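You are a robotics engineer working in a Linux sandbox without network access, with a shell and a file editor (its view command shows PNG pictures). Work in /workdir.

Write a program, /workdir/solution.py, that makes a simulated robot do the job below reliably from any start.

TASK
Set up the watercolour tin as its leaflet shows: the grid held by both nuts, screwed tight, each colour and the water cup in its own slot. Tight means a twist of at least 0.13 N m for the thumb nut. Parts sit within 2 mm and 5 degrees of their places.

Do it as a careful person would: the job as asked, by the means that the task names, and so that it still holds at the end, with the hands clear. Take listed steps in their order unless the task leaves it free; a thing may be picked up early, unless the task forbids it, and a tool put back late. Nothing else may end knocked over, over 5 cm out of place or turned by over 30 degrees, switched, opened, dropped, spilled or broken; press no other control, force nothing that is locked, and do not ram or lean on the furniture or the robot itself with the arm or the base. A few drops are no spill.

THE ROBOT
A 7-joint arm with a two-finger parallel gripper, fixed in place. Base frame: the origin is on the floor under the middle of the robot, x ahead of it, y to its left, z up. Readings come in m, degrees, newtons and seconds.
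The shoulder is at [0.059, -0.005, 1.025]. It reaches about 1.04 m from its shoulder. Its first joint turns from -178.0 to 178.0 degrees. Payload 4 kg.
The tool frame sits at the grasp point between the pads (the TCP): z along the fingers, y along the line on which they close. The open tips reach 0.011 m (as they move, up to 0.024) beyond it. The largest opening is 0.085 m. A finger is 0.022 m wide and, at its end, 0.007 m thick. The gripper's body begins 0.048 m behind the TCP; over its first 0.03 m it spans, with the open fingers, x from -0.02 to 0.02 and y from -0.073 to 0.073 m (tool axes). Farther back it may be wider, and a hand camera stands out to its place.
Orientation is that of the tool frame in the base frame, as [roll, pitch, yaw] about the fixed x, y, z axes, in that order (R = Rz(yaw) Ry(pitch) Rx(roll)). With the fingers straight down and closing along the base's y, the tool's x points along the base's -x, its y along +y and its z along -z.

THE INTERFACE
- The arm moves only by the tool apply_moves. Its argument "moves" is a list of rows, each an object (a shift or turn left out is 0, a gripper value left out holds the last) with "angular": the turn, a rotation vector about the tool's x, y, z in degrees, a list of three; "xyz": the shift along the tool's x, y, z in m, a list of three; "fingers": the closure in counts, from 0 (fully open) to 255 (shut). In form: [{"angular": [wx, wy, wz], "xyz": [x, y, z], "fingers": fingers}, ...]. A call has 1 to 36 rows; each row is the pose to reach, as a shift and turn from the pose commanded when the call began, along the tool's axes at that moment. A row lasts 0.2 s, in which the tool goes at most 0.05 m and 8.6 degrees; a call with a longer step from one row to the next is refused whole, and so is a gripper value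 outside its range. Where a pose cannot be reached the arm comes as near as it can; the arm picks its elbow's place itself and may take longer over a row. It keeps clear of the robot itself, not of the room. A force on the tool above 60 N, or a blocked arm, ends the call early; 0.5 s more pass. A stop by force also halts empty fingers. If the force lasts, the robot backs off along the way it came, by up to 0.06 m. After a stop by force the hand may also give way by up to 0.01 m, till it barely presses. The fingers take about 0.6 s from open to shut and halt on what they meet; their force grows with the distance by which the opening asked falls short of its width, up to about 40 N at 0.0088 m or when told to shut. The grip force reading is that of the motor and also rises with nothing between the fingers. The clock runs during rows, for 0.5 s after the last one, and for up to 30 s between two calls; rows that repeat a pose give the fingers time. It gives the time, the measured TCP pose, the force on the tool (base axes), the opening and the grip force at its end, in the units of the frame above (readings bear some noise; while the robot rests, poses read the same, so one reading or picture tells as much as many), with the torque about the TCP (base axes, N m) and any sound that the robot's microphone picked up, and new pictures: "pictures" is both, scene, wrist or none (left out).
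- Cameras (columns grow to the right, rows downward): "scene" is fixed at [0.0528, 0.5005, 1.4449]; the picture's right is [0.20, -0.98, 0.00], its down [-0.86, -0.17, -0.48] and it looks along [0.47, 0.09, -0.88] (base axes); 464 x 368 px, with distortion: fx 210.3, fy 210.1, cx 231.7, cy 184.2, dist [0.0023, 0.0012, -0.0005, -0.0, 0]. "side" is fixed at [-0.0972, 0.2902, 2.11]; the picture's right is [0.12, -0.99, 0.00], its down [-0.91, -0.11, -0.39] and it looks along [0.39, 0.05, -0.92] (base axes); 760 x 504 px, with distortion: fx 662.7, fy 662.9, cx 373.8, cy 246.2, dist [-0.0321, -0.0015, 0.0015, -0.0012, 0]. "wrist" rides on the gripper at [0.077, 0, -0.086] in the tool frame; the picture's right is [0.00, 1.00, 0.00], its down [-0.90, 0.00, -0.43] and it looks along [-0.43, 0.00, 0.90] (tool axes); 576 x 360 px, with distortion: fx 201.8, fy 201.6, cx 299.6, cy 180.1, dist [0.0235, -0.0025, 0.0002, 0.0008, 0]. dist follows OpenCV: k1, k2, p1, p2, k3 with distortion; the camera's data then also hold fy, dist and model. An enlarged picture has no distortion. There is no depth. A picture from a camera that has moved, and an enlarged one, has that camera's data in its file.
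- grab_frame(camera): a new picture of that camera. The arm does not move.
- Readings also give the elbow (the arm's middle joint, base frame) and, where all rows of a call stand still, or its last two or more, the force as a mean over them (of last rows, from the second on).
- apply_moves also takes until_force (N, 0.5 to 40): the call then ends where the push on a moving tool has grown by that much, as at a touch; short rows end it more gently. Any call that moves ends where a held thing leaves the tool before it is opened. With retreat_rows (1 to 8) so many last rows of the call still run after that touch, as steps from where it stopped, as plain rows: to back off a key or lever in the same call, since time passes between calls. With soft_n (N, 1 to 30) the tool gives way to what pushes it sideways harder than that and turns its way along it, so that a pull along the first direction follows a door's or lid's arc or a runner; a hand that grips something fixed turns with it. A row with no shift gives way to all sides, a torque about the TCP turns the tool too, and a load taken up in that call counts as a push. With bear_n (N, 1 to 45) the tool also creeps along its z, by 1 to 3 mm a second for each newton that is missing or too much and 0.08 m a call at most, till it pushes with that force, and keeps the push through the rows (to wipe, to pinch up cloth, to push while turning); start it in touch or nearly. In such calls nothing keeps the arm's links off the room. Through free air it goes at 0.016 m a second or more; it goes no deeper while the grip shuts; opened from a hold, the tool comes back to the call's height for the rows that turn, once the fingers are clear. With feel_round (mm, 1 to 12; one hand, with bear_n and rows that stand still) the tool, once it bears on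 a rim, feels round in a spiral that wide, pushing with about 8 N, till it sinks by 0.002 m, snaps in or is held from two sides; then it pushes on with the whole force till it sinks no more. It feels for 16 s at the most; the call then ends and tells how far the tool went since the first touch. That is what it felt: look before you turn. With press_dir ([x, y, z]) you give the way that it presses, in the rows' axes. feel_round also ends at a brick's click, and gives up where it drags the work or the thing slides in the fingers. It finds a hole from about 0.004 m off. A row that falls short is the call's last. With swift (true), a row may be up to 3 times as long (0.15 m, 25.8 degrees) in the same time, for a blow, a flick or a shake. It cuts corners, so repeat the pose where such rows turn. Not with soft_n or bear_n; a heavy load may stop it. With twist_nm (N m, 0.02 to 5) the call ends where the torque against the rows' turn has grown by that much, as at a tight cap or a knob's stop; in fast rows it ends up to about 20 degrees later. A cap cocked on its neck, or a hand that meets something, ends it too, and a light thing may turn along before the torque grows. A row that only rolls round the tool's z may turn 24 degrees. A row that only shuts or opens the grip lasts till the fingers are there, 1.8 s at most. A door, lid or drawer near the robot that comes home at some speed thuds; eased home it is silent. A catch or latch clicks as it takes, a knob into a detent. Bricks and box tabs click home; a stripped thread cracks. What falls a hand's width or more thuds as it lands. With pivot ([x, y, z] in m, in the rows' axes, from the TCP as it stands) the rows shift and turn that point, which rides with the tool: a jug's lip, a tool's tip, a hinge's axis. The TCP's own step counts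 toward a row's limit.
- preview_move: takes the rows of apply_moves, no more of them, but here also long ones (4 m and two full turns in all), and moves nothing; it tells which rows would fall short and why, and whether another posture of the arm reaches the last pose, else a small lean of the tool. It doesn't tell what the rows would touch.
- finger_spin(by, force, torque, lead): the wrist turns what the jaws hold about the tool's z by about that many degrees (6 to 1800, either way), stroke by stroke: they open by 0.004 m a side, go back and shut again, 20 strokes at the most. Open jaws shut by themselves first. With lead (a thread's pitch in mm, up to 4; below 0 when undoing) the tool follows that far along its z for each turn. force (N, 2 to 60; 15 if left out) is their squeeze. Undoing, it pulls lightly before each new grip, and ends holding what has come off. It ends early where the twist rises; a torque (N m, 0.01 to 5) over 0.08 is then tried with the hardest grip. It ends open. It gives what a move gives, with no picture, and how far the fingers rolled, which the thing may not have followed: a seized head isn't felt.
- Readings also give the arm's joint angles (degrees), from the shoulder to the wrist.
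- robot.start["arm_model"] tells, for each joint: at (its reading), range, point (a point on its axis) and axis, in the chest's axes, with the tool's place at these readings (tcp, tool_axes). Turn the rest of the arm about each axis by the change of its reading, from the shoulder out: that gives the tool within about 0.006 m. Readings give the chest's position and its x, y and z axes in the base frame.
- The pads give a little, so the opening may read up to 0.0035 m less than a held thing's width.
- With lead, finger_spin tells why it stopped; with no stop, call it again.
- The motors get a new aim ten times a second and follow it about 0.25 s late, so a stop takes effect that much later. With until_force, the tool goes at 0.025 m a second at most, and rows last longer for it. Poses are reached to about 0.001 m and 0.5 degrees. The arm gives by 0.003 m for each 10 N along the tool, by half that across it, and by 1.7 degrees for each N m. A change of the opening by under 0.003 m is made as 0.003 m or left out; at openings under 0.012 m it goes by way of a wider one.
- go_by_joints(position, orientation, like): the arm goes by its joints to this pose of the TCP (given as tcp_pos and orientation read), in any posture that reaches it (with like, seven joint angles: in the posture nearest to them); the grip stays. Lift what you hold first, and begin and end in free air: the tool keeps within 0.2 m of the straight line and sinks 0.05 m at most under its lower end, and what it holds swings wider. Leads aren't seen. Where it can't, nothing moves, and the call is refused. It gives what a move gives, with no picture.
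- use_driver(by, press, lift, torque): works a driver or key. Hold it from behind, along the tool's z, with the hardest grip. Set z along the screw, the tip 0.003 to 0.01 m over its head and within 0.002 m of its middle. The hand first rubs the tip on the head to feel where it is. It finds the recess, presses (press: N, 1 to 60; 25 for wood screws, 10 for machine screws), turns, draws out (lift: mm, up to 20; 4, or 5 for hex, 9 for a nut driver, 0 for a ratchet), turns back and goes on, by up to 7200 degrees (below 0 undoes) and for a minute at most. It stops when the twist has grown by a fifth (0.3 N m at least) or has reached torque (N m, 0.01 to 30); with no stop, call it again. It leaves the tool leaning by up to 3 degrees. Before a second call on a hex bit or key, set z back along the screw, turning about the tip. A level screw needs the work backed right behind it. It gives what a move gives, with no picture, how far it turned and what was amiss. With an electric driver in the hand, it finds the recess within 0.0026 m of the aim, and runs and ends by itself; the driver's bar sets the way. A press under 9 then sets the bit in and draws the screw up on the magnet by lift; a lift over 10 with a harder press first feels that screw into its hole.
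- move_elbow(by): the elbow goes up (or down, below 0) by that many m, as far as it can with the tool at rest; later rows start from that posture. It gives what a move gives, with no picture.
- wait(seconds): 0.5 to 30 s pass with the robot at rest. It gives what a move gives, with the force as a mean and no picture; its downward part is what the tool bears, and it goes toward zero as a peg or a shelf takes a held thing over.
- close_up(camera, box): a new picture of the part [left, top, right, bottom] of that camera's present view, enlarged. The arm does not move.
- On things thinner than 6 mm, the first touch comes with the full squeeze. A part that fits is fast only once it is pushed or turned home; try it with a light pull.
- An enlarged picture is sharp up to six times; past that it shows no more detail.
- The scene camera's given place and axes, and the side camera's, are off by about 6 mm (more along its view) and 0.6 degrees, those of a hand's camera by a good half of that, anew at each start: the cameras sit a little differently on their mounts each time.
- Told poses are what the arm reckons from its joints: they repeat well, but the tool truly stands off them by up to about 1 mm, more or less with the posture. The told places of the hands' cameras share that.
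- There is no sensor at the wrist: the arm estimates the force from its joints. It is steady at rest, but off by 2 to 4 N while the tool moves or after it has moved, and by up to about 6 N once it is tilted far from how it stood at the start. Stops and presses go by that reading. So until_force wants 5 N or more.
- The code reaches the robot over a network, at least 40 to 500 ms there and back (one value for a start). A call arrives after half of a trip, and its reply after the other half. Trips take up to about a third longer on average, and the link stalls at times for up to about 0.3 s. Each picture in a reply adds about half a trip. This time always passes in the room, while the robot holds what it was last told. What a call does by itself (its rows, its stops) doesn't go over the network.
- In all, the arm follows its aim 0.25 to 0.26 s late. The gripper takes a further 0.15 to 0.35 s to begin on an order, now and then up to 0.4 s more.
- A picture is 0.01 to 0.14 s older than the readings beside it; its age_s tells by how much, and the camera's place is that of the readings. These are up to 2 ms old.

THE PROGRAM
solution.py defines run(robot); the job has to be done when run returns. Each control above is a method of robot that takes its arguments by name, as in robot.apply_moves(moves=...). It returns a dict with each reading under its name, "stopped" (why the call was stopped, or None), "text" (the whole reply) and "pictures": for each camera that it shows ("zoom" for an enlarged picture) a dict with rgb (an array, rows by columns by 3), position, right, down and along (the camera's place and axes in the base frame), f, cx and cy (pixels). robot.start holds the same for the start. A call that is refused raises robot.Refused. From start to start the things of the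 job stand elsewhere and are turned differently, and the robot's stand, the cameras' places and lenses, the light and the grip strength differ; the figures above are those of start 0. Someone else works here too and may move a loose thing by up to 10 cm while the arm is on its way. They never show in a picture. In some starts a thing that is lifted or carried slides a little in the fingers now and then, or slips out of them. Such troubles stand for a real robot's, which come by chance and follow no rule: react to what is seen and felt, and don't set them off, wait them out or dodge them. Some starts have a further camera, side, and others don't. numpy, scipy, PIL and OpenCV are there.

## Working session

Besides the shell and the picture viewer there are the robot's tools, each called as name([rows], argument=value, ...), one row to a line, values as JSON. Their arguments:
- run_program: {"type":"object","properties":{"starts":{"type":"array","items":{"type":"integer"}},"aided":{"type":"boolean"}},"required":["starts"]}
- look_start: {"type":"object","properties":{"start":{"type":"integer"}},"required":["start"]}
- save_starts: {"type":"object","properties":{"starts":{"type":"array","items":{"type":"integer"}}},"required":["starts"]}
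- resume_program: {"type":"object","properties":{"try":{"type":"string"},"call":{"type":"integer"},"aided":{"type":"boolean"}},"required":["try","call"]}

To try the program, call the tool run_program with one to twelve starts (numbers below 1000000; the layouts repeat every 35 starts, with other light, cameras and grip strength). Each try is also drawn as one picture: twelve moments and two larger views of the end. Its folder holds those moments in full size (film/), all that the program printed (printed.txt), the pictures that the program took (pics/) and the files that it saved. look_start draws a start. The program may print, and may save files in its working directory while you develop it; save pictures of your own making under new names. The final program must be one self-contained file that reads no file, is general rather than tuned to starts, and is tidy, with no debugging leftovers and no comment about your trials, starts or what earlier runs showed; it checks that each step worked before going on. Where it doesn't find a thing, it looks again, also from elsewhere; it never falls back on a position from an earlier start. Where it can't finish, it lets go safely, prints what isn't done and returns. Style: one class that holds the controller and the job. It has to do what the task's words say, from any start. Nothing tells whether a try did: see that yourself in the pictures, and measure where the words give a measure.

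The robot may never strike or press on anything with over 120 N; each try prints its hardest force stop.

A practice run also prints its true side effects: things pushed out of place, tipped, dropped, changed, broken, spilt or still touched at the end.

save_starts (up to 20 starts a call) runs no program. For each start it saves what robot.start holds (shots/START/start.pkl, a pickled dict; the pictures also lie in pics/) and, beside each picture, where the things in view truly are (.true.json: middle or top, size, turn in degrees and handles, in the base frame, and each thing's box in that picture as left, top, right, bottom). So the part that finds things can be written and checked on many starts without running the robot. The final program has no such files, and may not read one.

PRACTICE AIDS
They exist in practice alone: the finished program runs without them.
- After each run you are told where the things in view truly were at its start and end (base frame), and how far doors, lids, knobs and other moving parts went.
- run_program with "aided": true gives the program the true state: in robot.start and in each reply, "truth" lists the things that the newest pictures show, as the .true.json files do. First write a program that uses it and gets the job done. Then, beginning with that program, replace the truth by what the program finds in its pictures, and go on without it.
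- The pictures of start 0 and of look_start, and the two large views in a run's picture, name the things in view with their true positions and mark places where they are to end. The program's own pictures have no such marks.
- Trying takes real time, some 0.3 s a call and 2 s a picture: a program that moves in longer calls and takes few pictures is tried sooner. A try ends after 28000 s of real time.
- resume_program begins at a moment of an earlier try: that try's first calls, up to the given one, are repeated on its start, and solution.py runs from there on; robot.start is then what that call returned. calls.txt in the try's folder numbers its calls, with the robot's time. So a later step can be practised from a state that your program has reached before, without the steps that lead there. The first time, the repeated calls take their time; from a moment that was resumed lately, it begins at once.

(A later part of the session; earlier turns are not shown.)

```bash
cd /workdir; cat src/e_hand.py src/f_grip.py src/g_search.py
```

```text
# ---------------------------------------------------------------- the hand and its paths

OPEN = 0.0852
WRIST, ARM_REACH = 0.3095, 0.724
CAMERA_DOWN, CAMERA_UP = -25, 55


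def tip_reach(gap):
    """How far the fingertips reach beyond the TCP at an opening."""
    return 0.011 + np.sqrt(0.057 ** 2 - (gap / 2 - 0.0055) ** 2) - np.sqrt(0.057 ** 2 - 0.037 ** 2)


def gripper_blocks(gap, tool=np.eye(4)):
    blocks = [block(tool @ shift(z=-0.064), (0.04, 0.146, 0.032))]
    for side in (1, -1):
        tip = tool @ shift(0, side * gap / 2, tip_reach(gap))
        blocks += [block(tip @ shift(0, side * 0.0035, -0.019), (0.022, 0.007, 0.038)),
                   block(tip @ shift(0, side * 0.01, -0.023), (0.015, 0.007, 0.034)),
                   block(tip @ shift(0, side * 0.021, -0.027) @ turn(X, side * 33), (0.015, 0.007, 0.042)),
                   block(tip @ shift(0, side * 0.018, -0.055), (0.038, 0.042, 0.036))]
    return blocks


@functools.lru_cache(maxsize=None)
def fingertip_model(gap):
    """The outline of the two pads as the hand's camera sees them against a light ground."""
    tip, edges = tip_reach(gap), []
    for side in (1, -1):
        inner, outer = side * gap / 2, side * (gap / 2 + 0.0065)
        for start, end, first, second in (((0.0095, 0.7 * inner + 0.3 * outer, tip - 0.0015), (0.0095, 0.15 * inner + 0.85 * outer, tip - 0.0015), X, Z),
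                                          ((-0.0055, inner, tip), (0.0055, inner, tip), -side * Y, Z),
                                          ((-0.011, inner, tip - 0.006), (-0.011, inner, tip - 0.03), -side * Y, -X),
                                          ((0.011, outer, tip - 0.004), (0.011, outer, tip - 0.008), side * Y, X)):
            edges.append(edge_rows(np.linspace(start, end, 8), first, second, OUTLINE, -1))
    return Rec(edges=np.vstack(edges), solids=[])


def surface_points(solid, spacing):
    axes = [np.linspace(-h, h, int(np.ceil(2 * h / spacing)) + 1) for h in solid.half]
    points = np.array(list(itertools.product(*axes)))
    return mapped(solid.pose, points[(np.abs(points) >= solid.half).any(1)])


@functools.lru_cache(maxsize=None)
def hand_points(gap):
    """Points on the outside of gripper, camera and wrist, in the tool's axes."""
    mount = [block(shift(-0.006, 0, -0.124), (0.094, 0.086, 0.092)), block(shift(0.072, 0, -0.101), (0.066, 0.034, 0.048)),
             block(shift(0.058, 0, -0.149), (0.052, 0.104, 0.044)), block(shift(z=-0.265), (0.1, 0.1, 0.19))]
    return np.vstack([surface_points(b, np.clip(1.2 * b.half.min(), 0.008, 0.05)) for b in gripper_blocks(gap) + mount])


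def clearance(points, poses, obstacles):
    """The least distance between obstacles and points that ride with the tool through some poses."""
    cloud = np.vstack([mapped(pose, points) for pose in poses])
    return min(distance_to(solid, cloud).min() for solid in obstacles)


def lean_and_roll(tool, shoulder):
    """A tool's lean from straight down (a rotation vector), and its camera's bearing from straight out."""
    lean = aligning(-Z, tool[:3, 2])
    return rotation_vector(lean), wrapped(heading(lean[:3, :3].T @ tool[:3, 0]) - heading(tool[:3, 3] - shoulder))


def in_reach(tool, shoulder, widest_roll=150):
    span = np.linalg.norm(tool[:3, 3] - WRIST * tool[:3, 2] - shoulder)
    return 0.27 < span < ARM_REACH and abs(lean_and_roll(tool, shoulder)[1]) <= widest_roll


def straight(start, goal, shoulder, step):
    """Poses on a straight line, a row apart; the camera never swings past the wrist's stop."""
    (lean0, roll0), (lean1, roll1) = lean_and_roll(start, shoulder), lean_and_roll(goal, shoulder)
    swing = wrapped(heading(goal[:3, 3] - shoulder) - heading(start[:3, 3] - shoulder))
    turning = np.hypot(abs(roll1 - roll0 + swing) + 0.3 * abs(swing), np.linalg.norm(lean1 - lean0))
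    count = int(np.ceil(max(np.linalg.norm(goal[:3, 3] - start[:3, 3]) / step, turning / 7, 1)))
    poses = []
    for share in np.arange(1, count + 1) / count:
        point = start[:3, 3] + share * (goal[:3, 3] - start[:3, 3])
        yaw = heading(point - shoulder) + roll0 + share * (roll1 - roll0)
        poses.append(placed(turn(lean0 + share * (lean1 - lean0)) @ pointing_down(yaw), point))
    return poses


def raised(pose, height):
    return shift(z=height) @ pose


# ---------------------------------------------------------------- ways to grip a small part

STAND_OFF = 0.055


def tool_axes(closing, fingers, point):
    pose = shift(*point)
    pose[:3, :3] = np.c_[np.cross(closing, fingers), closing, fingers]
    return pose


def closing_lines(part):
    """Lines along which a part can be pinched: direction, width, and whether it can be fitted from that grip."""
    x, y, z = part.pose[:3, :3].T
    if part.model is NUT:
        level = unit(np.cross(z, Z + 1e-4 * X))
        around = [mapped(turn(z, angle), level) for angle in range(0, 180, 15)]
        lines = [(line, 0.022, True) for line in around] + [(z, 0.014, False)]
    else:
        lines = [(line, width, width == 0.022) for line, width in zip((x, y, z), part.model.size)]
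    return [(sign * line, width, square) for line, width, square in lines for sign in (1, -1) if abs(line[2]) < 0.65]


def release_pitch(hold):
    """The tool pitch that sets a held part down most nearly upright, the quarter turns that it then lacks, and its tilt."""
    if abs(hold[1, 2]) > 0.7:
        side = hold[:3, 0] if abs(hold[2, 0]) > abs(hold[2, 1]) else hold[:3, 1]
        choices = [(1, heading((-s * side[2], s * side[0]))) for s in (1, -1)]
    else:
        top = heading((-hold[2, 2], hold[0, 2]))
        choices = [(abs(k), wrapped(top + 90 * k)) for k in (0, 1, -1, 2)]
    options = [(np.clip(want, CAMERA_DOWN, CAMERA_UP), lacking, abs(want - np.clip(want, CAMERA_DOWN, CAMERA_UP)))
               for lacking, want in choices]
    return min(options, key=lambda option: option[1] + 10 * (option[2] > 24) + option[2] / 100)


def grips_for(part):
    """All grips worth a thought, each with a cost. A final one takes the part straight to its place."""
    centre, top, grips = part.pose[:3, 3], part.pose[:3, 2], []
    for line, width, square in closing_lines(part):
        if square and top[2] > 0.87:
            tool = tool_axes(line, -top, centre) @ shift(z=part.model.tip_depth - tip_reach(width))
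            grips.append(Rec(tool=tool, width=width, final=True, cost=0.0))
        for pitch, twist, depth in itertools.product(range(CAMERA_DOWN, CAMERA_UP + 1, 10), (0, 15, -15), (0.004, 0.0, -0.003)):
            if twist and (part.model is NUT or abs(pitch) < 20):
                continue
            tool = tool_axes(line, unit(line * line[2] - Z), centre) @ turn(Y, pitch) @ shift(z=depth - tip_reach(width))
            hold = inverse(tool) @ part.pose
            _, lacking, tilt = release_pitch(hold)
            cost = 100 + 100 * lacking + tilt + 0.3 * abs(pitch) + 2 * abs(twist) - 3000 * depth + 30 * abs(line[2])
            swung = shift(*centre) @ turn(Z, twist) @ shift(*-centre)
            grips.append(Rec(tool=swung @ tool, width=width, final=False, cost=cost + 30 * (abs(line @ top) > 0.7)))
    return grips


# ---------------------------------------------------------------- finding the large things

PLAN_STEP = 0.002


def light_rectangles(view):
    """Light four-cornered patches, as they would lie a metre below the camera: middle, length, width and heading."""
    light = view.levels[..., 3]
    for level in np.linspace(0.45, 0.92, 8) * np.percentile(light, 99.8):
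        for contour in cv2.findContours((light > level).astype(np.uint8), cv2.RETR_LIST, cv2.CHAIN_APPROX_NONE)[0]:
            if cv2.contourArea(contour) > 250:
                outline = ground_point(view, contour[:, 0], view.pose[2, 3] - 1)[:, :2].astype(np.float32)
                middle, (length, width), yaw = cv2.minAreaRect(outline)
                if cv2.contourArea(outline) > 0.85 * length * width:
                    yield np.array(middle), max(length, width), min(length, width), yaw + 90 * (width > length)


def facing(pose, shoulder):
    """Of the two ways to read a symmetric thing's pose, the one whose y leads away from the robot."""
    return pose if pose[:3, 1] @ (pose[:3, 3] - shoulder) > 0 else pose @ turn(Z, 180)


def find_tin(view, shoulder):
    """The tin's pose from its white floor and dark rim, or None."""
    eye, best = view.pose[:3, 3], (0.6, None)
    for middle, length, width, yaw in light_rectangles(view):
        scale = 0.414 / (length + width)
        point = eye + scale * (np.r_[middle, eye[2] - 1] - eye) - FLOOR * Z
        if 1.7 < length / width < 2.2 and np.linalg.norm(point - shoulder) < 1.1:
            pose = refined(view, TIN, placed(turn(Z, yaw), point), (8, 6, 4, 2), view.hand, (15, 15, 15, 0.01, 0.01, 4))
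            best = max(best, (agreement(view, TIN, pose, view.hand)[0], facing(pose, shoulder)), key=lambda b: b[0])
    return best[1]


def plan_of(view, frame):
    """The picture as seen from straight above on the level of a frame, and the plan's middle cell."""
    xs, ys = np.meshgrid(np.arange(-350, 351), np.arange(-180, 181))
    uv = shown_at(view, mapped(frame, np.dstack([xs, ys, 0 * xs]) * PLAN_STEP))
    return sampled(view.rgb, uv) * in_picture(view, uv)[..., None]


def best_match(plan, frame, patches, yaws):
    """Where a pattern of weighted rectangles (x, y, length, width, weight) fits a plan best: pose and score."""
    best, half = (-np.inf, None), int(max(np.hypot(*patch[2:4]) for patch in patches) / 2 / PLAN_STEP) + 5
    for yaw in yaws:
        pattern = np.zeros((2 * half + 1, 2 * half + 1), np.float32)
        for x, y, length, width, weight in patches:
            outline = mapped(turn(Z, yaw), np.array([(1, 1, 0), (1, -1, 0), (-1, -1, 0), (-1, 1, 0)]) * (length / 2, width / 2, 0) + (x, y, 0))
            cv2.fillConvexPoly(pattern, np.rint((outline[:, :2] / PLAN_STEP + half) * 16).astype(np.int32), weight, shift=4)
        pattern /= np.where(pattern > 0, pattern[pattern > 0].sum(), -pattern[pattern < 0].sum())
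        _, score, _, cell = cv2.minMaxLoc(cv2.filter2D(plan.astype(np.float32), -1, pattern, borderType=cv2.BORDER_CONSTANT))
        offset = (np.array(cell) - np.array(plan.shape[::-1]) // 2) * PLAN_STEP
        best = max(best, (score, frame @ shift(*offset) @ turn(Z, yaw)), key=lambda b: b[0])
    return best[1], best[0]


def tint(rgb):
    """Colour without brightness: red against blue, and green against the two."""
    red, green, blue = np.moveaxis(np.log(np.asarray(rgb) + 8), -1, 0)
    return np.stack([red - blue, 2 * green - red - blue], axis=-1)


def woodiness(rgb, white):
    warmth = tint(rgb / white * white.mean())[..., 0]
    return np.clip((warmth - 0.15) / 0.15, 0, 1) * np.clip((1.2 - warmth) / 0.2, 0, 1) * (rgb.max(-1) > 40)


def find_grid(view, tin):
    """The grid's pose from the pattern of its slots, or None."""
    frame = raised(tin, BOARD + PLATE)
    light = np.log(plan_of(view, frame).min(2) + 10)
    steps = np.clip(np.hypot(*np.gradient(light)) / 0.04, 0, 1)
    patches = [(0, 0, 0.255, 0.127, 1), (0, 0, 0.245, 0.117, -1)]
    for x, y in SLOTS.values():
        patches += [(x, y, 0.027, 0.041, 1), (x, y, 0.017, 0.031, -1)]
    pose, _ = best_match(steps, frame, patches, range(-90, 90, 3))
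    pose = refined(view, GRID, raised(pose, -PLATE), (5, 4, 3, 2), view.hand, (8, 8, 8, 2, 2, 4))
    return pose if agreement(view, GRID, pose, view.hand)[0] > 0.5 else None


def find_boards(view, tin):
    """The two boards, as blocks."""
    frame = raised(tin, BOARD)
    wood, boards = woodiness(plan_of(view, frame), view.white), []
    for length, width in BOARD_SIZES:
        patches = [(0, 0, length + 0.03, width + 0.03, -1), (0, 0, length, width, 1)]
        pose, score = best_match(wood, frame, patches, range(-40, 41, 2))
        if score > 0.3:
            edges = Rec(edges=rectangle_edges(0 * Z, (length, width), (30, 30)), solids=[])
            pose = refined(view, edges, pose, (4, 3, 2), view.hand, LEVEL)
            boards.append(block(raised(pose, -BOARD / 2), (length, width, BOARD)))
            outline = mapped(inverse(frame) @ pose, [(length * a, width * b, 0) for a, b in ((0.5, 0.5), (0.5, -0.5), (-0.5, -0.5), (-0.5, 0.5))])
            cv2.fillConvexPoly(wood, np.rint(outline[:, :2] / PLAN_STEP + (350, 180)).astype(np.int32), 0)
    return boards


def find_leaflet(view, tin):
    """The pose of the leaflet's foot: a long step from the table to white card behind the tin."""
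    light = np.log(plan_of(view, tin).min(2) + 10)
    step = np.clip(np.roll(light, -2, axis=0) - np.roll(light, 2, axis=0), 0, 0.15) / 0.15
    step[:180 + int(0.085 / PLAN_STEP)] = 0
    pose, score = best_match(step, tin, [(0, -0.02, 0.42, 0.03, -1), (0, 0, 0.42, 0.003, 1)], range(-40, 41))
    return pose if score > 0.35 else None


# ---------------------------------------------------------------- spotting small things

def covered(view, solids):
    """A mask of where blocks show in a picture."""
    mask = np.zeros(view.rgb.shape[:2], np.uint8)
    for solid in solids:
        points = mapped(inverse(view.pose) @ solid.pose, np.array(list(itertools.product((1, -1), repeat=3))) * solid.half)
        outline = np.clip(pixels(view, points), -3000, 3000).astype(np.int32)
        cv2.fillConvexPoly(mask, cv2.convexHull(outline), 1)
    return mask > 0


def oddness(view, table, wood, scale, known):
    """How much each pixel (0 to 1) outside the known mask differs from table and wood, by its tint or by being white."""
    colour, ends = tint(view.rgb), tint(np.array([table, wood]))
    share = np.clip((colour - ends[0]) @ (ends[1] - ends[0]) / np.sum((ends[1] - ends[0]) ** 2), 0, 1.25)
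    coloured = np.linalg.norm(colour - ends[0] - share[..., None] * (ends[1] - ends[0]), axis=2)
    light = view.levels[..., 3]
    usual = np.percentile(light[~known], 70)
    around = cv2.medianBlur(np.where(known, usual, light).astype(np.uint8), int(30 * scale) * 2 + 1) + 1.0
    odd = np.maximum(np.clip((coloured - 0.15) / 0.15, 0, 1), np.clip((light / np.maximum(around, 0.85 * usual) - 1.22) / 0.15, 0, 1))
    filled = cv2.morphologyEx(cv2.dilate(odd * ~known, np.ones((3, 3))), cv2.MORPH_CLOSE, np.ones((int(9 * scale) * 2 + 1,) * 2))
    return (filled + odd * ~known) / 2 * (around > 0.5 * usual)


def spots(odd, scale):
    """Pixels where something small stands out, the clearest first."""
    odd = odd.astype(np.float32)
    peaks = cv2.GaussianBlur(odd, (0, 0), 10 * scale) - 1.1 * cv2.GaussianBlur(odd, (0, 0), 28 * scale)
    size = int(9 * scale) * 2 + 1
    rows, columns = np.nonzero((peaks > 0.1) & (peaks >= cv2.dilate(peaks, np.ones((size, size)))))
    return np.c_[columns, rows][np.argsort(-peaks[rows, columns])]


# ---------------------------------------------------------------- the camera's seat on the hand

def calibration_scene(views, tips, tin, values):
    mount, tin = nudged(np.eye(4), values[:6]), nudged(tin, values[6:])
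    sights = [(v, TIN, tin, v.hand) for v in views] + [(v, fingertip_model(v.gap), v.tool, []) for v in tips]
    return [(Rec(**{**vars(v), "pose": v.pose @ mount}), *rest) for v, *rest in sights]


def calibration(views, tips, tin):
    """Corrections to the camera's and the tin's pose, from views of the tin and of the fingertips, and their worst score."""
    spread = (5, 5, 4, 1, 1, 1, 10, 10, 10, 0.01, 0.01, 3)
    values = adjust(lambda v: calibration_scene(views, [], tin, v), spread, (10, 8, 6, 4, 3, 2, 1.5, 1))
    values = adjust(lambda v: calibration_scene(views, tips, tin, v), spread, (4, 3, 3, 2, 1.5, 1, 0.7, 0.5), values)
    return values, min(agreement(*sight)[0] for sight in calibration_scene(views, tips, tin, values))
```

```bash
cd /workdir; cat src/y_job.py
```

```text
# ---------------------------------------------------------------- the controller and the job

class Trouble(Exception):
    """A step did not work out."""


class TinSetter:
    def __init__(self, robot):
        self.robot = robot
        self.read(robot.start)
        joint = robot.start["arm_model"]["point"][1]
        self.shoulder = np.add(robot.start["chest position"], joint @ np.array(robot.start["chest axes"]))
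        wide = view_of(robot.start["pictures"]["wrist"])
        self.lens = Rec(f=wide.f, centre=wide.centre, size=np.array(wide.rgb.shape[1::-1]), pose=inverse(self.tool) @ wide.pose)
        self.mount = np.eye(4)
        self.white = np.ones(3)
        self.tin = self.grid = self.leaflet = self.bench = self.held = None
        self.boards, self.parts, self.fitted = [], [], {}
        self.grid_seated = False

    # ------------------------------------------------------------ arm, fingers and camera

    def read(self, reply):
        self.reply, self.gap = reply, reply["finger_gap"]
        self.tool = shift(*reply["tcp_pos"])
        self.tool[:3, :3] = Rotation.from_euler("xyz", reply["orientation"], degrees=True).as_matrix()

    def send(self, poses, gap=None, **options):
        """Run a row for each pose, in as few calls as fit. False if the arm was stopped on the way."""
        while poses:
            count = 36 if len(poses) <= 36 else 20
            steps = [inverse(self.tool) @ pose for pose in poses[:count]]
            count = next((k for k, s in enumerate(steps) if k and np.linalg.norm(rotation_vector(s)) > 160), count)
            fingers = {} if gap is None else {"fingers": int(np.clip(round((OPEN - gap) * 3000), 0, 255))}
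            rows = [dict(xyz=s[:3, 3].tolist(), angular=rotation_vector(s).tolist(), **fingers) for s in steps[:count]]
            self.read(self.robot.apply_moves(moves=rows, **options))
            poses = poses[count:]
            if self.reply["stopped"] or "stopped in row" in self.reply["text"]:
                return False
        return True

    def move(self, goal, step=0.02, gap=None):
        return self.send(straight(self.tool, goal, self.shoulder, step) + [goal] * 2, gap)

    def feel(self, goal, force=6, step=0.002):
        """Go to a pose gently. False if something was touched first."""
        return self.send(straight(self.tool, goal, self.shoulder, step), until_force=force)

    def set_gap(self, gap):
        self.send([self.tool] * 3, gap)

    def travel(self, goal, gap=None, step=0.035):
        """Go to a pose in free air, by the first of several routes that keeps clear of everything known."""
        points, obstacles = self.moving_points(), self.obstacles()
        least = min(0.008, 0.8 * clearance(points, [self.tool, goal], obstacles))
        routes = []
        for rise, pull in ((0, 0), (0.04, 0), (0.04, 0.08), (0.1, 0.08), (0.1, 0.16), (0.2, 0.2)):
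            stops = [self.tool] + [self.drawn_in(p, rise, pull) for p in (self.tool, goal) if rise] + [goal]
            path = [p for a, b in zip(stops, stops[1:]) for p in straight(a, b, self.shoulder, step)]
            routes.append((clearance(points, path, obstacles), path))
            if routes[-1][0] >= least:
                break
        path = max(routes, key=lambda route: route[0])[1]
        self.send(path + [goal] * 2, gap)
        error = inverse(self.tool) @ goal
        if np.linalg.norm(error[:3, 3]) > 0.006 or np.linalg.norm(rotation_vector(error)) > 3:
            raise Trouble("the arm did not get to where it was sent")

    def drawn_in(self, pose, rise, pull):
        outward = (pose[:3, 3] - self.shoulder) * (1, 1, 0)
        return placed(pose, pose[:3, 3] + rise * Z - unit(outward) * np.clip(np.linalg.norm(outward) - 0.36, 0, pull))

    def viewed(self, picture):
        view = view_of(picture, self.mount)
        view.white, view.tool, view.gap, view.hand = self.white, self.tool, self.gap, gripper_blocks(self.gap, self.tool)
        return view

    def look(self, point, span):
        """An enlarged picture from the hand's camera, span metres high at a point."""
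        local = mapped(inverse(self.tool @ self.lens.pose @ self.mount), point)
        half = self.lens.size / 2 * np.clip(span * self.lens.f / local[2] / self.lens.size[1], 1 / 6, 0.95)
        middle = np.clip(pixels(self.lens, local), half, self.lens.size - half)
        box = np.r_[np.ceil(middle - half), np.floor(middle + half)].astype(int).tolist()
        return self.viewed(self.robot.close_up(camera="wrist", box=box)["pictures"]["zoom"])

    def overview(self):
        return self.viewed(self.robot.grab_frame(camera="wrist")["pictures"]["wrist"])

    def station(self, x, y, height, yaw, pitch):
        """The tool pose that puts the camera above a point given in the tin's axes."""
        tool = self.tin @ pointing_down(yaw, pitch)
        return placed(tool, mapped(self.tin, (x, y, height)) - tool[:3, :3] @ self.lens.pose[:3, 3])

    # ------------------------------------------------------------ what is in the way

    def obstacles(self, ignored=None):
        solids = [block(self.tin @ shift(z=-0.1), (3, 3, 0.2)), block(self.tin @ shift(z=FLOOR / 2), (0.28, 0.15, FLOOR))]
        for side in (1, -1):
            solids += [block(self.tin @ shift(side * 0.1385, 0, RIM / 2), (0.003, 0.15, RIM)),
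                       block(self.tin @ shift(0, side * 0.0735, RIM / 2), (0.28, 0.003, RIM))]
        if self.grid is not None and not (self.held and self.held.model is GRID):
            solids.append(block(self.grid @ shift(z=PLATE / 2), GRID.size))
            if ignored is not GRID:
                solids += [block(self.grid @ rib.pose, 2 * rib.half) for rib in GRID.solids]
        if self.leaflet is not None:
            solids.append(block(self.leaflet @ LEAFLET.slab, (0.44, 0.3, 0.06)))
        parts = self.parts + list(self.fitted.values())
        return solids + self.boards + [block(p.pose, p.model.size) for p in parts if p is not ignored]

    def moving_points(self):
        points = hand_points(round(self.gap, 3))
        if self.held:
            shape = block(self.held.pose @ shift(z=PLATE / 2 * (self.held.model is GRID)), self.held.model.size)
            points = np.vstack([points, surface_points(shape, 0.012)])
        return points

    # ------------------------------------------------------------ getting to know the table

    def face_tin(self):
        """Bring the arm into its working posture above the tin, looking round for it if need be."""
        sightings = [find_tin(Rec(**vars(view_of(picture)), hand=[]), self.shoulder) for picture in self.robot.start["pictures"].values()]
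        bearings = [heading(tin[:3, 3] - self.shoulder) for tin in sightings if tin is not None]
        bearings += [heading(self.tool[:3, 3] - self.shoulder) + swing for swing in (0, 45, -45, 90, -90)]
        self.send([self.drawn_in(self.tool, share * (self.shoulder[2] + 0.08 - self.tool[2, 3]), share * 0.1)
                   for share in np.linspace(0.2, 1, 5)], OPEN)
        for bearing in bearings:
            tool = placed(pointing_down(bearing, 20), self.shoulder + mapped(turn(Z, bearing), (0.39, 0, 0.08)))
            angles = Rotation.from_matrix(tool[:3, :3]).as_euler("xyz", degrees=True)
            try:
                self.read(self.robot.go_by_joints(position=tool[:3, 3].tolist(), orientation=angles.tolist(),
                                                  like=[bearing, 10, 0, 85, 0, 65, 0]))
            except self.robot.Refused:
                continue
            view = self.overview()
            self.tin = find_tin(view, self.shoulder)
            if self.tin is not None:
                self.white = np.median(face_colours(view, self.tin, face_points((0.35, 0.17, 2 * FLOOR), 2, 1), Z), axis=0)
                return
        raise Trouble("the tin is nowhere to be seen")

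    def map_table(self):
        """Find tin, grid, boards and leaflet from high above."""
        for x, y, height in ((0, -0.05, 0.46), (-0.15, -0.08, 0.42), (0.15, -0.08, 0.42)):
            self.travel(self.station(x, y, height, 90, 18), OPEN)
            view = self.overview()
            tin = refined(view, TIN, self.tin, (4, 3, 2), view.hand, ON_TABLE)
            if agreement(view, TIN, tin, view.hand)[0] < 0.6:
                tin = find_tin(view, self.shoulder)
                if tin is None:
                    continue
                tin = refined(view, TIN, raised(tin, self.tin[2, 3] - tin[2, 3]), (4, 3, 2), view.hand, ON_TABLE)
            grid = tin @ inverse(self.tin) @ self.grid if self.grid_seated else find_grid(view, tin)
            self.tin, self.boards, self.leaflet = tin, find_boards(view, tin), find_leaflet(view, tin)
            self.note("map", view, grid)
            if grid is not None:
                self.grid = facing(grid, self.shoulder)
                plan = plan_of(view, tin)[130:230, 100:600].reshape(-1, 3)
                wooden = woodiness(plan, self.white) > 0.5
                self.table_colour, self.wood_colour = np.median(plan[~wooden & (plan.max(1) > 0.25 * self.white.max()) & (plan.min(1) < 0.62 * self.white.min())], axis=0), np.median(plan[wooden], axis=0)
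                return
        raise Trouble("the tin or the grid is nowhere to be seen")

    def ground_at(self, point):
        """The height of whatever lies under a point; half-way up near an edge."""
        plates = self.boards + [block(self.grid @ shift(z=PLATE / 2), GRID.size)]
        around = point + 0.01 * spokes(8)
        heights = [np.where(np.all(np.abs(mapped(p.back, around))[:, :2] < p.half[:2], axis=1), p.pose[2, 3] + p.half[2], self.tin[2, 3])
                   for p in plates]
        return np.max(heights, axis=0).mean()

    def missing(self):
        """How many parts have not been seen well."""
        sure = [p.model.name for p in self.parts if p.score > 0.7] + [p.model.name for p in self.fitted.values()]
        return sum(max(count - sure.count(name), 0) for name, count in (("pan", len(SLOTS)), ("nut", 2), ("cup", 1)))

    def survey(self):
        """Find every loose thing anew."""
        self.map_table()
        self.parts = []
        for x, y in ((-0.36, -0.13), (0, -0.13), (0.33, -0.13), (0.33, 0.05), (0, 0.05), (-0.3, 0.03)):
            if not self.missing():
                return
            self.travel(self.station(x, y, 0.38, 90, 15))
            self.search(self.look(mapped(self.tin, (x, y + 0.03, 0)), 0.37))

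    def search(self, view):
        """Have a close look at everything small that stands out in a picture."""
        ground = self.tin[2, 3]
        scale = view.f / (view.pose[2, 3] - ground) / 1000
        known = [block(self.tin @ shift(z=RIM / 2), TIN.size + 0.004), block(self.grid @ shift(z=PLATE / 2), GRID.size + 0.004)]
        known += [block(self.leaflet @ LEAFLET.slab, (0.44, 0.3, 0.05))] if self.leaflet is not None else []
        known += [block(p.pose, p.model.size + 0.006) for p in self.parts if p.score > 0.7]
        hand = cv2.dilate(covered(view, view.hand).astype(np.uint8), np.ones((15, 15))) > 0
        odd = oddness(view, self.table_colour, self.wood_colour, scale, covered(view, known) | hand)
        self.note("search", view, odd, scale)
        for uv in spots(odd, scale)[:16]:
            point = ground_point(view, uv, ground + 0.016)
            if (not self.missing() or not in_picture(view, uv, 15) or np.linalg.norm((point - self.shoulder)[:2]) > 0.95
                    or any(p.score > 0.7 and distance_to(block(p.pose, p.model.size), point) < 0.006 for p in self.parts)):
                continue
            close = self.look(point, 0.1)
            sighting = recognise(close, point, self.ground_at(point), blockers=close.hand)
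            self.note("sighting", close, point, sighting)
            rivals = [p for p in self.parts if np.linalg.norm(p.pose[:2, 3] - sighting.pose[:2, 3]) < 0.017]
            if sighting.score > max([0.5] + [p.score for p in rivals]):
                self.parts = [p for p in self.parts if all(p is not rival for rival in rivals)] + [sighting]

    def calibrate(self):
        """Find how the camera sits on the hand, from the tin seen from three sides and from the fingertips."""
        views, tips = [], []
        for x, y, height, yaw, pitch in ((-0.08, -0.02, 0.2, 170, 0), (0.08, -0.02, 0.2, 10, 0), (0, 0.02, 0.22, 90, 30)):
            self.travel(self.station(x, y, height, yaw, pitch), OPEN)
            views.append(self.look(mapped(self.tin, (0.3 * x, 0, 0)), 1.15 * height))
        for gap in (OPEN, 0.035):
            self.set_gap(gap)
            tips.append(self.look(mapped(self.tool, (0, 0, tip_reach(gap) - 0.008)), 0.025 + gap / 2))
        values, score = calibration(views, tips, self.tin)
        self.note("calibrate", values, score, calibration_scene(views, tips, self.tin, values))
        self.mount, self.tin = self.mount @ nudged(np.eye(4), values[:6]), nudged(self.tin, values[6:])

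    # ------------------------------------------------------------ taking and setting down

    def best_grip(self, part, grips=None):
        """The cheapest grip that is in reach and clear of everything else."""
        obstacles, best = self.obstacles(part if grips is None else GRID), None
        grips = [g for g in grips or grips_for(part)
                 if in_reach(g.tool, self.shoulder) and in_reach(g.tool @ shift(z=-STAND_OFF), self.shoulder)]
        for grip in grips:
            grip.cost += 0.03 * np.linalg.norm(rotation_vector(inverse(self.tool) @ grip.tool))
            grip.cost += 0.2 * max(abs(lean_and_roll(grip.tool, self.shoulder)[1]) - 110, 0)
        for grip in sorted(grips, key=lambda g: g.cost):
            if best and grip.cost > best.cost:
                break
            across = np.abs(mapped(inverse(grip.tool) @ part.pose, corners(part.model))[:, 1]).max()
            path = [grip.tool @ shift(z=-back) for back in (0, 0.012, 0.03, STAND_OFF)]
            for spare in (0.014, 0.008):
                opening = round((grip.width if part.model is GRID else 2 * across) + spare, 3)
                room = min(clearance(hand_points(opening), path, obstacles), clearance(hand_points(grip.width), path[:1], obstacles))
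                cost = grip.cost + 6000 * max(0.003 - room, 0) + 1500 * (0.014 - spare)
                if room > 0.0012 and (best is None or cost < best.cost):
                    best = Rec(tool=grip.tool, width=grip.width, final=grip.final, cost=cost, opening=opening)
        if best is None:
            raise Trouble(f"there is no way to grip the {part.model.name}")
        return best

    def pinch(self, part, grip, squeeze):
        """Go down on a part from the stand-off, close the fingers on it and lift it."""
        self.move(grip.tool @ shift(z=-0.03), gap=grip.opening)
        if not self.feel(grip.tool, 8, 0.004) and (inverse(self.tool) @ grip.tool)[2, 3] > 0.002:
            raise Trouble(f"the fingers met something above the {part.model.name}")
        self.set_gap(grip.width - squeeze)
        self.note("pinch", part, grip)
        if abs(self.gap - grip.width + 0.001) > 0.003:
            raise Trouble(f"the fingers missed the {part.model.name}")
        hold = inverse(self.tool) @ part.pose
        axes = np.vstack([hold[:3, :3].T, -hold[:3, :3].T])
        across = unit(Y - hold[:3, 2] * hold[1, 2]) if part.model is NUT and grip.width > 0.02 else axes[axes[:, 1].argmax()]
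        hold = placed(aligning(across, Y) @ hold, hold[:3, 3] * (1, 0, 1))
        self.held = Rec(model=part.model, pose=hold, gap=self.gap)
        self.parts = [p for p in self.parts if p is not part]
        self.send([raised(self.tool, h) for h in (0.004, 0.012, 0.025, 0.04, 0.05)])
        self.check_hold()

    def check_hold(self):
        if self.gap < self.held.gap - 0.0025:
            name, self.held = self.held.model.name, None
            raise Trouble(f"the {name} slipped out of the fingers")

    def let_go(self, spare=0.005):
        """Open the fingers a little and draw them back."""
        self.set_gap(self.gap + spare)
        self.held = None
        self.send([self.tool @ shift(z=-back) for back in (0.006, 0.02, 0.04, STAND_OFF, STAND_OFF)])

    def observe(self, part):
        """Bring a part's pose up to date from where the hand is."""
        view = self.look(part.pose[:3, 3], 0.08)
        ground = np.clip(lowest(part.model, part.pose), self.tin[2, 3], self.tin[2, 3] + 0.02)
        sighting = recognise(view, part.pose[:3, 3], ground, (part.model,), view.hand, part.pose)
        self.note("observe", part, sighting, view)
        if sighting.score < 0.45:
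            raise Trouble(f"the {part.model.name} is not where it was")
        part.pose = sighting.pose

    def take(self, part):
        """Get a part into the hand, upright and square. One that lies badly is set down on the bench first."""
        for _ in range(8):
            planned = self.best_grip(part)
            self.travel(planned.tool @ shift(z=-STAND_OFF), planned.opening)
            self.observe(part)
            grip = self.best_grip(part)
            change = inverse(planned.tool) @ grip.tool
            if np.linalg.norm(change[:3, 3]) > 0.012 or np.linalg.norm(rotation_vector(change)) > 16:
                continue
            self.pinch(part, grip, 0.006)
            if grip.final:
                return
            self.set_down(part)
        raise Trouble(f"the {part.model.name} could not be taken upright")

    def set_down(self, part):
        """Put the held part on the bench, as nearly upright as the hand can turn it."""
        pitch, hold, obstacles = release_pitch(self.held.pose)[0], self.held.pose, self.obstacles()
        points, options = hand_points(round(self.gap + 0.012, 3)), []
        others = [block(p.pose, p.model.size) for p in self.parts] + [block(self.tin, TIN.size)]
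        for x, y, roll in itertools.product((0.08, 0.02, -0.04), (0.0, -0.04, 0.04), (0, 45, -45, 90, -90)):
            spot = mapped(self.bench, (x, y, 0))
            tool = pointing_down(heading(spot - self.shoulder) + roll, pitch)
            bottom = min(lowest(part.model, tool @ hold), mapped(tool, points)[:, 2].min() - 0.001)
            tool = placed(tool, spot - mapped(tool, hold[:3, 3]) * (1, 1, 0) - bottom * Z)
            if in_reach(tool, self.shoulder) and in_reach(raised(tool, 0.05), self.shoulder):
                crowding = max(0.05 - min(distance_to(solid, spot) for solid in others), 0)
                options.append((1000 * crowding + 100 * np.linalg.norm(spot - self.shoulder) + 0.02 * abs(roll), tool))
        clear = (tool for _, tool in sorted(options, key=lambda option: option[0])
                 if clearance(points, [raised(tool, 0.002), tool @ shift(z=-STAND_OFF)], obstacles) > 0.001)
        tool = next(clear, None)
        if tool is None:
            raise Trouble("there is no free place to set a part down")
        self.travel(raised(tool, 0.05))
        self.check_hold()
        self.move(raised(tool, 0.012))
        self.feel(raised(tool, -0.001))
        part.pose = settled(part.model, self.tool @ hold, self.bench[2, 3])
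        self.note("set_down", part)
        self.let_go(0.012)
        self.parts.append(part)

    # ------------------------------------------------------------ the grid

    def grid_grips(self):
        grips = []
        for side, outward, pitch in itertools.product((1, -1), (1, -1), (0, 8, -8, 16, -16, 24, -24)):
            tip = shift(side * RIB_X, 0, PLATE + 0.003 + 0.011 * np.sin(np.radians(abs(pitch))))
            tool = self.grid @ tip @ pointing_down(90 - 90 * side * outward, pitch) @ shift(z=-tip_reach(0.004))
            grips.append(Rec(tool=tool, width=0.004, final=True, cost=abs(pitch) + 30 * (outward < 0)))
        return grips

    def fit_grid(self):
        part = Rec(model=GRID, pose=self.grid)
        grip = self.best_grip(part, self.grid_grips())
        self.travel(grip.tool @ shift(z=-STAND_OFF), grip.opening)
        view = self.look(mapped(grip.tool, (0.02, 0, 0.03)), 0.15)
        self.grid = part.pose = refined(view, GRID, self.grid, (4, 3, 2, 1, 1), view.hand, LEVEL)
        self.note("fit", "grid", view, [(GRID, self.grid, view.hand)])
        self.bench = self.grid
        self.pinch(part, self.best_grip(part, self.grid_grips()), 0.01)
        self.travel(self.tin @ shift(z=0.05) @ inverse(self.held.pose), step=0.025)
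        for height in (STUD_TOP + 0.012, STUD_TOP + 0.004):
            self.move(self.tin @ shift(z=height) @ inverse(self.held.pose))
            self.check_hold()
            view = self.look(mapped(self.tool, (0.02, 0, 0.035)), 0.13)
            grid = refined(view, GRID, self.tool @ self.held.pose, (4, 3, 2, 1, 1, 0.7), view.hand)
            cover = view.hand + [block(grid @ shift(z=PLATE / 2), GRID.size + 0.001)]
            self.tin = refined(view, TIN, self.tin, (2, 1.5, 1, 0.7), cover, (2, 2, 1, 0.01, 0.01, 1))
            self.note("hold", inverse(self.tool) @ grid)
            self.held.pose = inverse(self.tool) @ grid
            self.note("fit", "held grid", view, [(GRID, grid, view.hand), (TIN, self.tin, cover)])
        self.feel(self.tin @ shift(z=STUD_TOP + 0.002) @ inverse(self.held.pose))
        self.note("error", self.tin @ shift(z=FLOOR))
        self.feel(self.tin @ shift(z=FLOOR - 0.003) @ inverse(self.held.pose))
        self.note("error", self.tin @ shift(z=FLOOR))
        self.let_go(0.012)
        self.grid = self.tin @ shift(z=FLOOR)
        self.travel(self.station(0, 0, 0.24, 90, 15), OPEN)
        view = self.look(self.tin[:3, 3], 0.2)
        self.grid = refined(view, GRID, self.grid, (4, 3, 2, 1, 1), view.hand)
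        self.tin = refined(view, TIN, self.tin, (2, 1.5, 1, 0.7), view.hand + [block(self.grid @ shift(z=PLATE / 2), GRID.size)], LEVEL)
        self.note("fit", "seated grid", view, [(GRID, self.grid, view.hand), (TIN, self.tin, view.hand)])
        self.note("pose", "grid in tin", inverse(self.tin) @ self.grid)

    # ------------------------------------------------------------ nuts, pans and cup

    def aim(self, seat, yaw, height):
        """Hold the part above its seat (in the grid's axes), measure both, and give the tool pose that seats it."""
        model = self.held.model

        def goal():
            tool = self.grid @ pointing_down(yaw)
            hold = self.held.pose
            if model is NUT:
                tool = tool @ inverse(aligning(-Z, hold[:3, 2]))
            else:
                tool = min((self.grid @ turn(Z, half) @ inverse(hold) for half in (0, 180)),
                           key=lambda t: angle_between(t[:3, 0], tool[:3, 0]))
            return placed(tool, mapped(self.grid, seat) - tool[:3, :3] @ hold[:3, 3])

        self.travel(raised(goal(), 0.05))
        self.check_hold()
        self.move(raised(goal(), height))
        view = self.look(mapped(self.tool, self.held.pose[:3, 3]) - 0.008 * Z, 0.07)
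        pose = refined(view, model, self.tool @ self.held.pose, (1.5, 1, 0.7, 0.5), view.hand, (2, 2, 1, 3, 3, 3))
        cover = view.hand + [block(p.pose, p.model.size + 0.001) for p in [Rec(model=model, pose=pose), *self.fitted.values()]]
        grid = refined(view, GRID, self.grid, (2, 1.5, 1, 0.7, 0.5), cover, (2, 2, 1, 0.01, 0.01, 1))
        self.note("hold", inverse(self.tool) @ pose)
        self.note("pose", "grid change", inverse(self.grid) @ grid)
        self.held.pose, self.grid = inverse(self.tool) @ pose, grid
        self.note("fit", "held " + model.name, view, [(model, pose, view.hand), (GRID, grid, cover)])
        return goal()

    def fit_nut(self, part, side):
        self.take(part)
        seat = (side * STUD_X, 0, STUD_TOP - FLOOR + 0.007)
        goal = self.aim(seat, 90, 0.012)
        self.move(raised(goal, 0.003))
        self.note("error", self.grid @ shift(*seat))
        self.feel(raised(goal, -0.007))
        self.note("error", self.grid @ shift(*seat))
        for _ in range(3):
            self.read(self.robot.finger_spin(by=1800, force=15, torque=0.2, lead=1.0))
            self.note("spin")
            self.note("error", self.grid @ shift(*seat))
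        self.let_go(0.01)
        part.pose = self.grid @ shift(side * STUD_X, 0, PLATE + 0.007)
        self.observe(part)
        self.note("pose", "nut in grid", inverse(self.grid) @ part.pose)
        self.fitted[side] = part

    def fit_part(self, part, name):
        self.take(part)
        seat = (*SLOTS.get(name, (0, 0)), part.model.size[2] / 2)
        goal = self.aim(seat, 90 if part.model is PAN else 0, 0.02)
        self.move(raised(goal, PLATE + 0.004))
        self.note("error", self.grid @ shift(*seat))
        self.feel(raised(goal, -0.002))
        self.note("error", self.grid @ shift(*seat))
        self.let_go()
        part.pose = self.grid @ shift(*seat)
        self.fitted[name] = part
```

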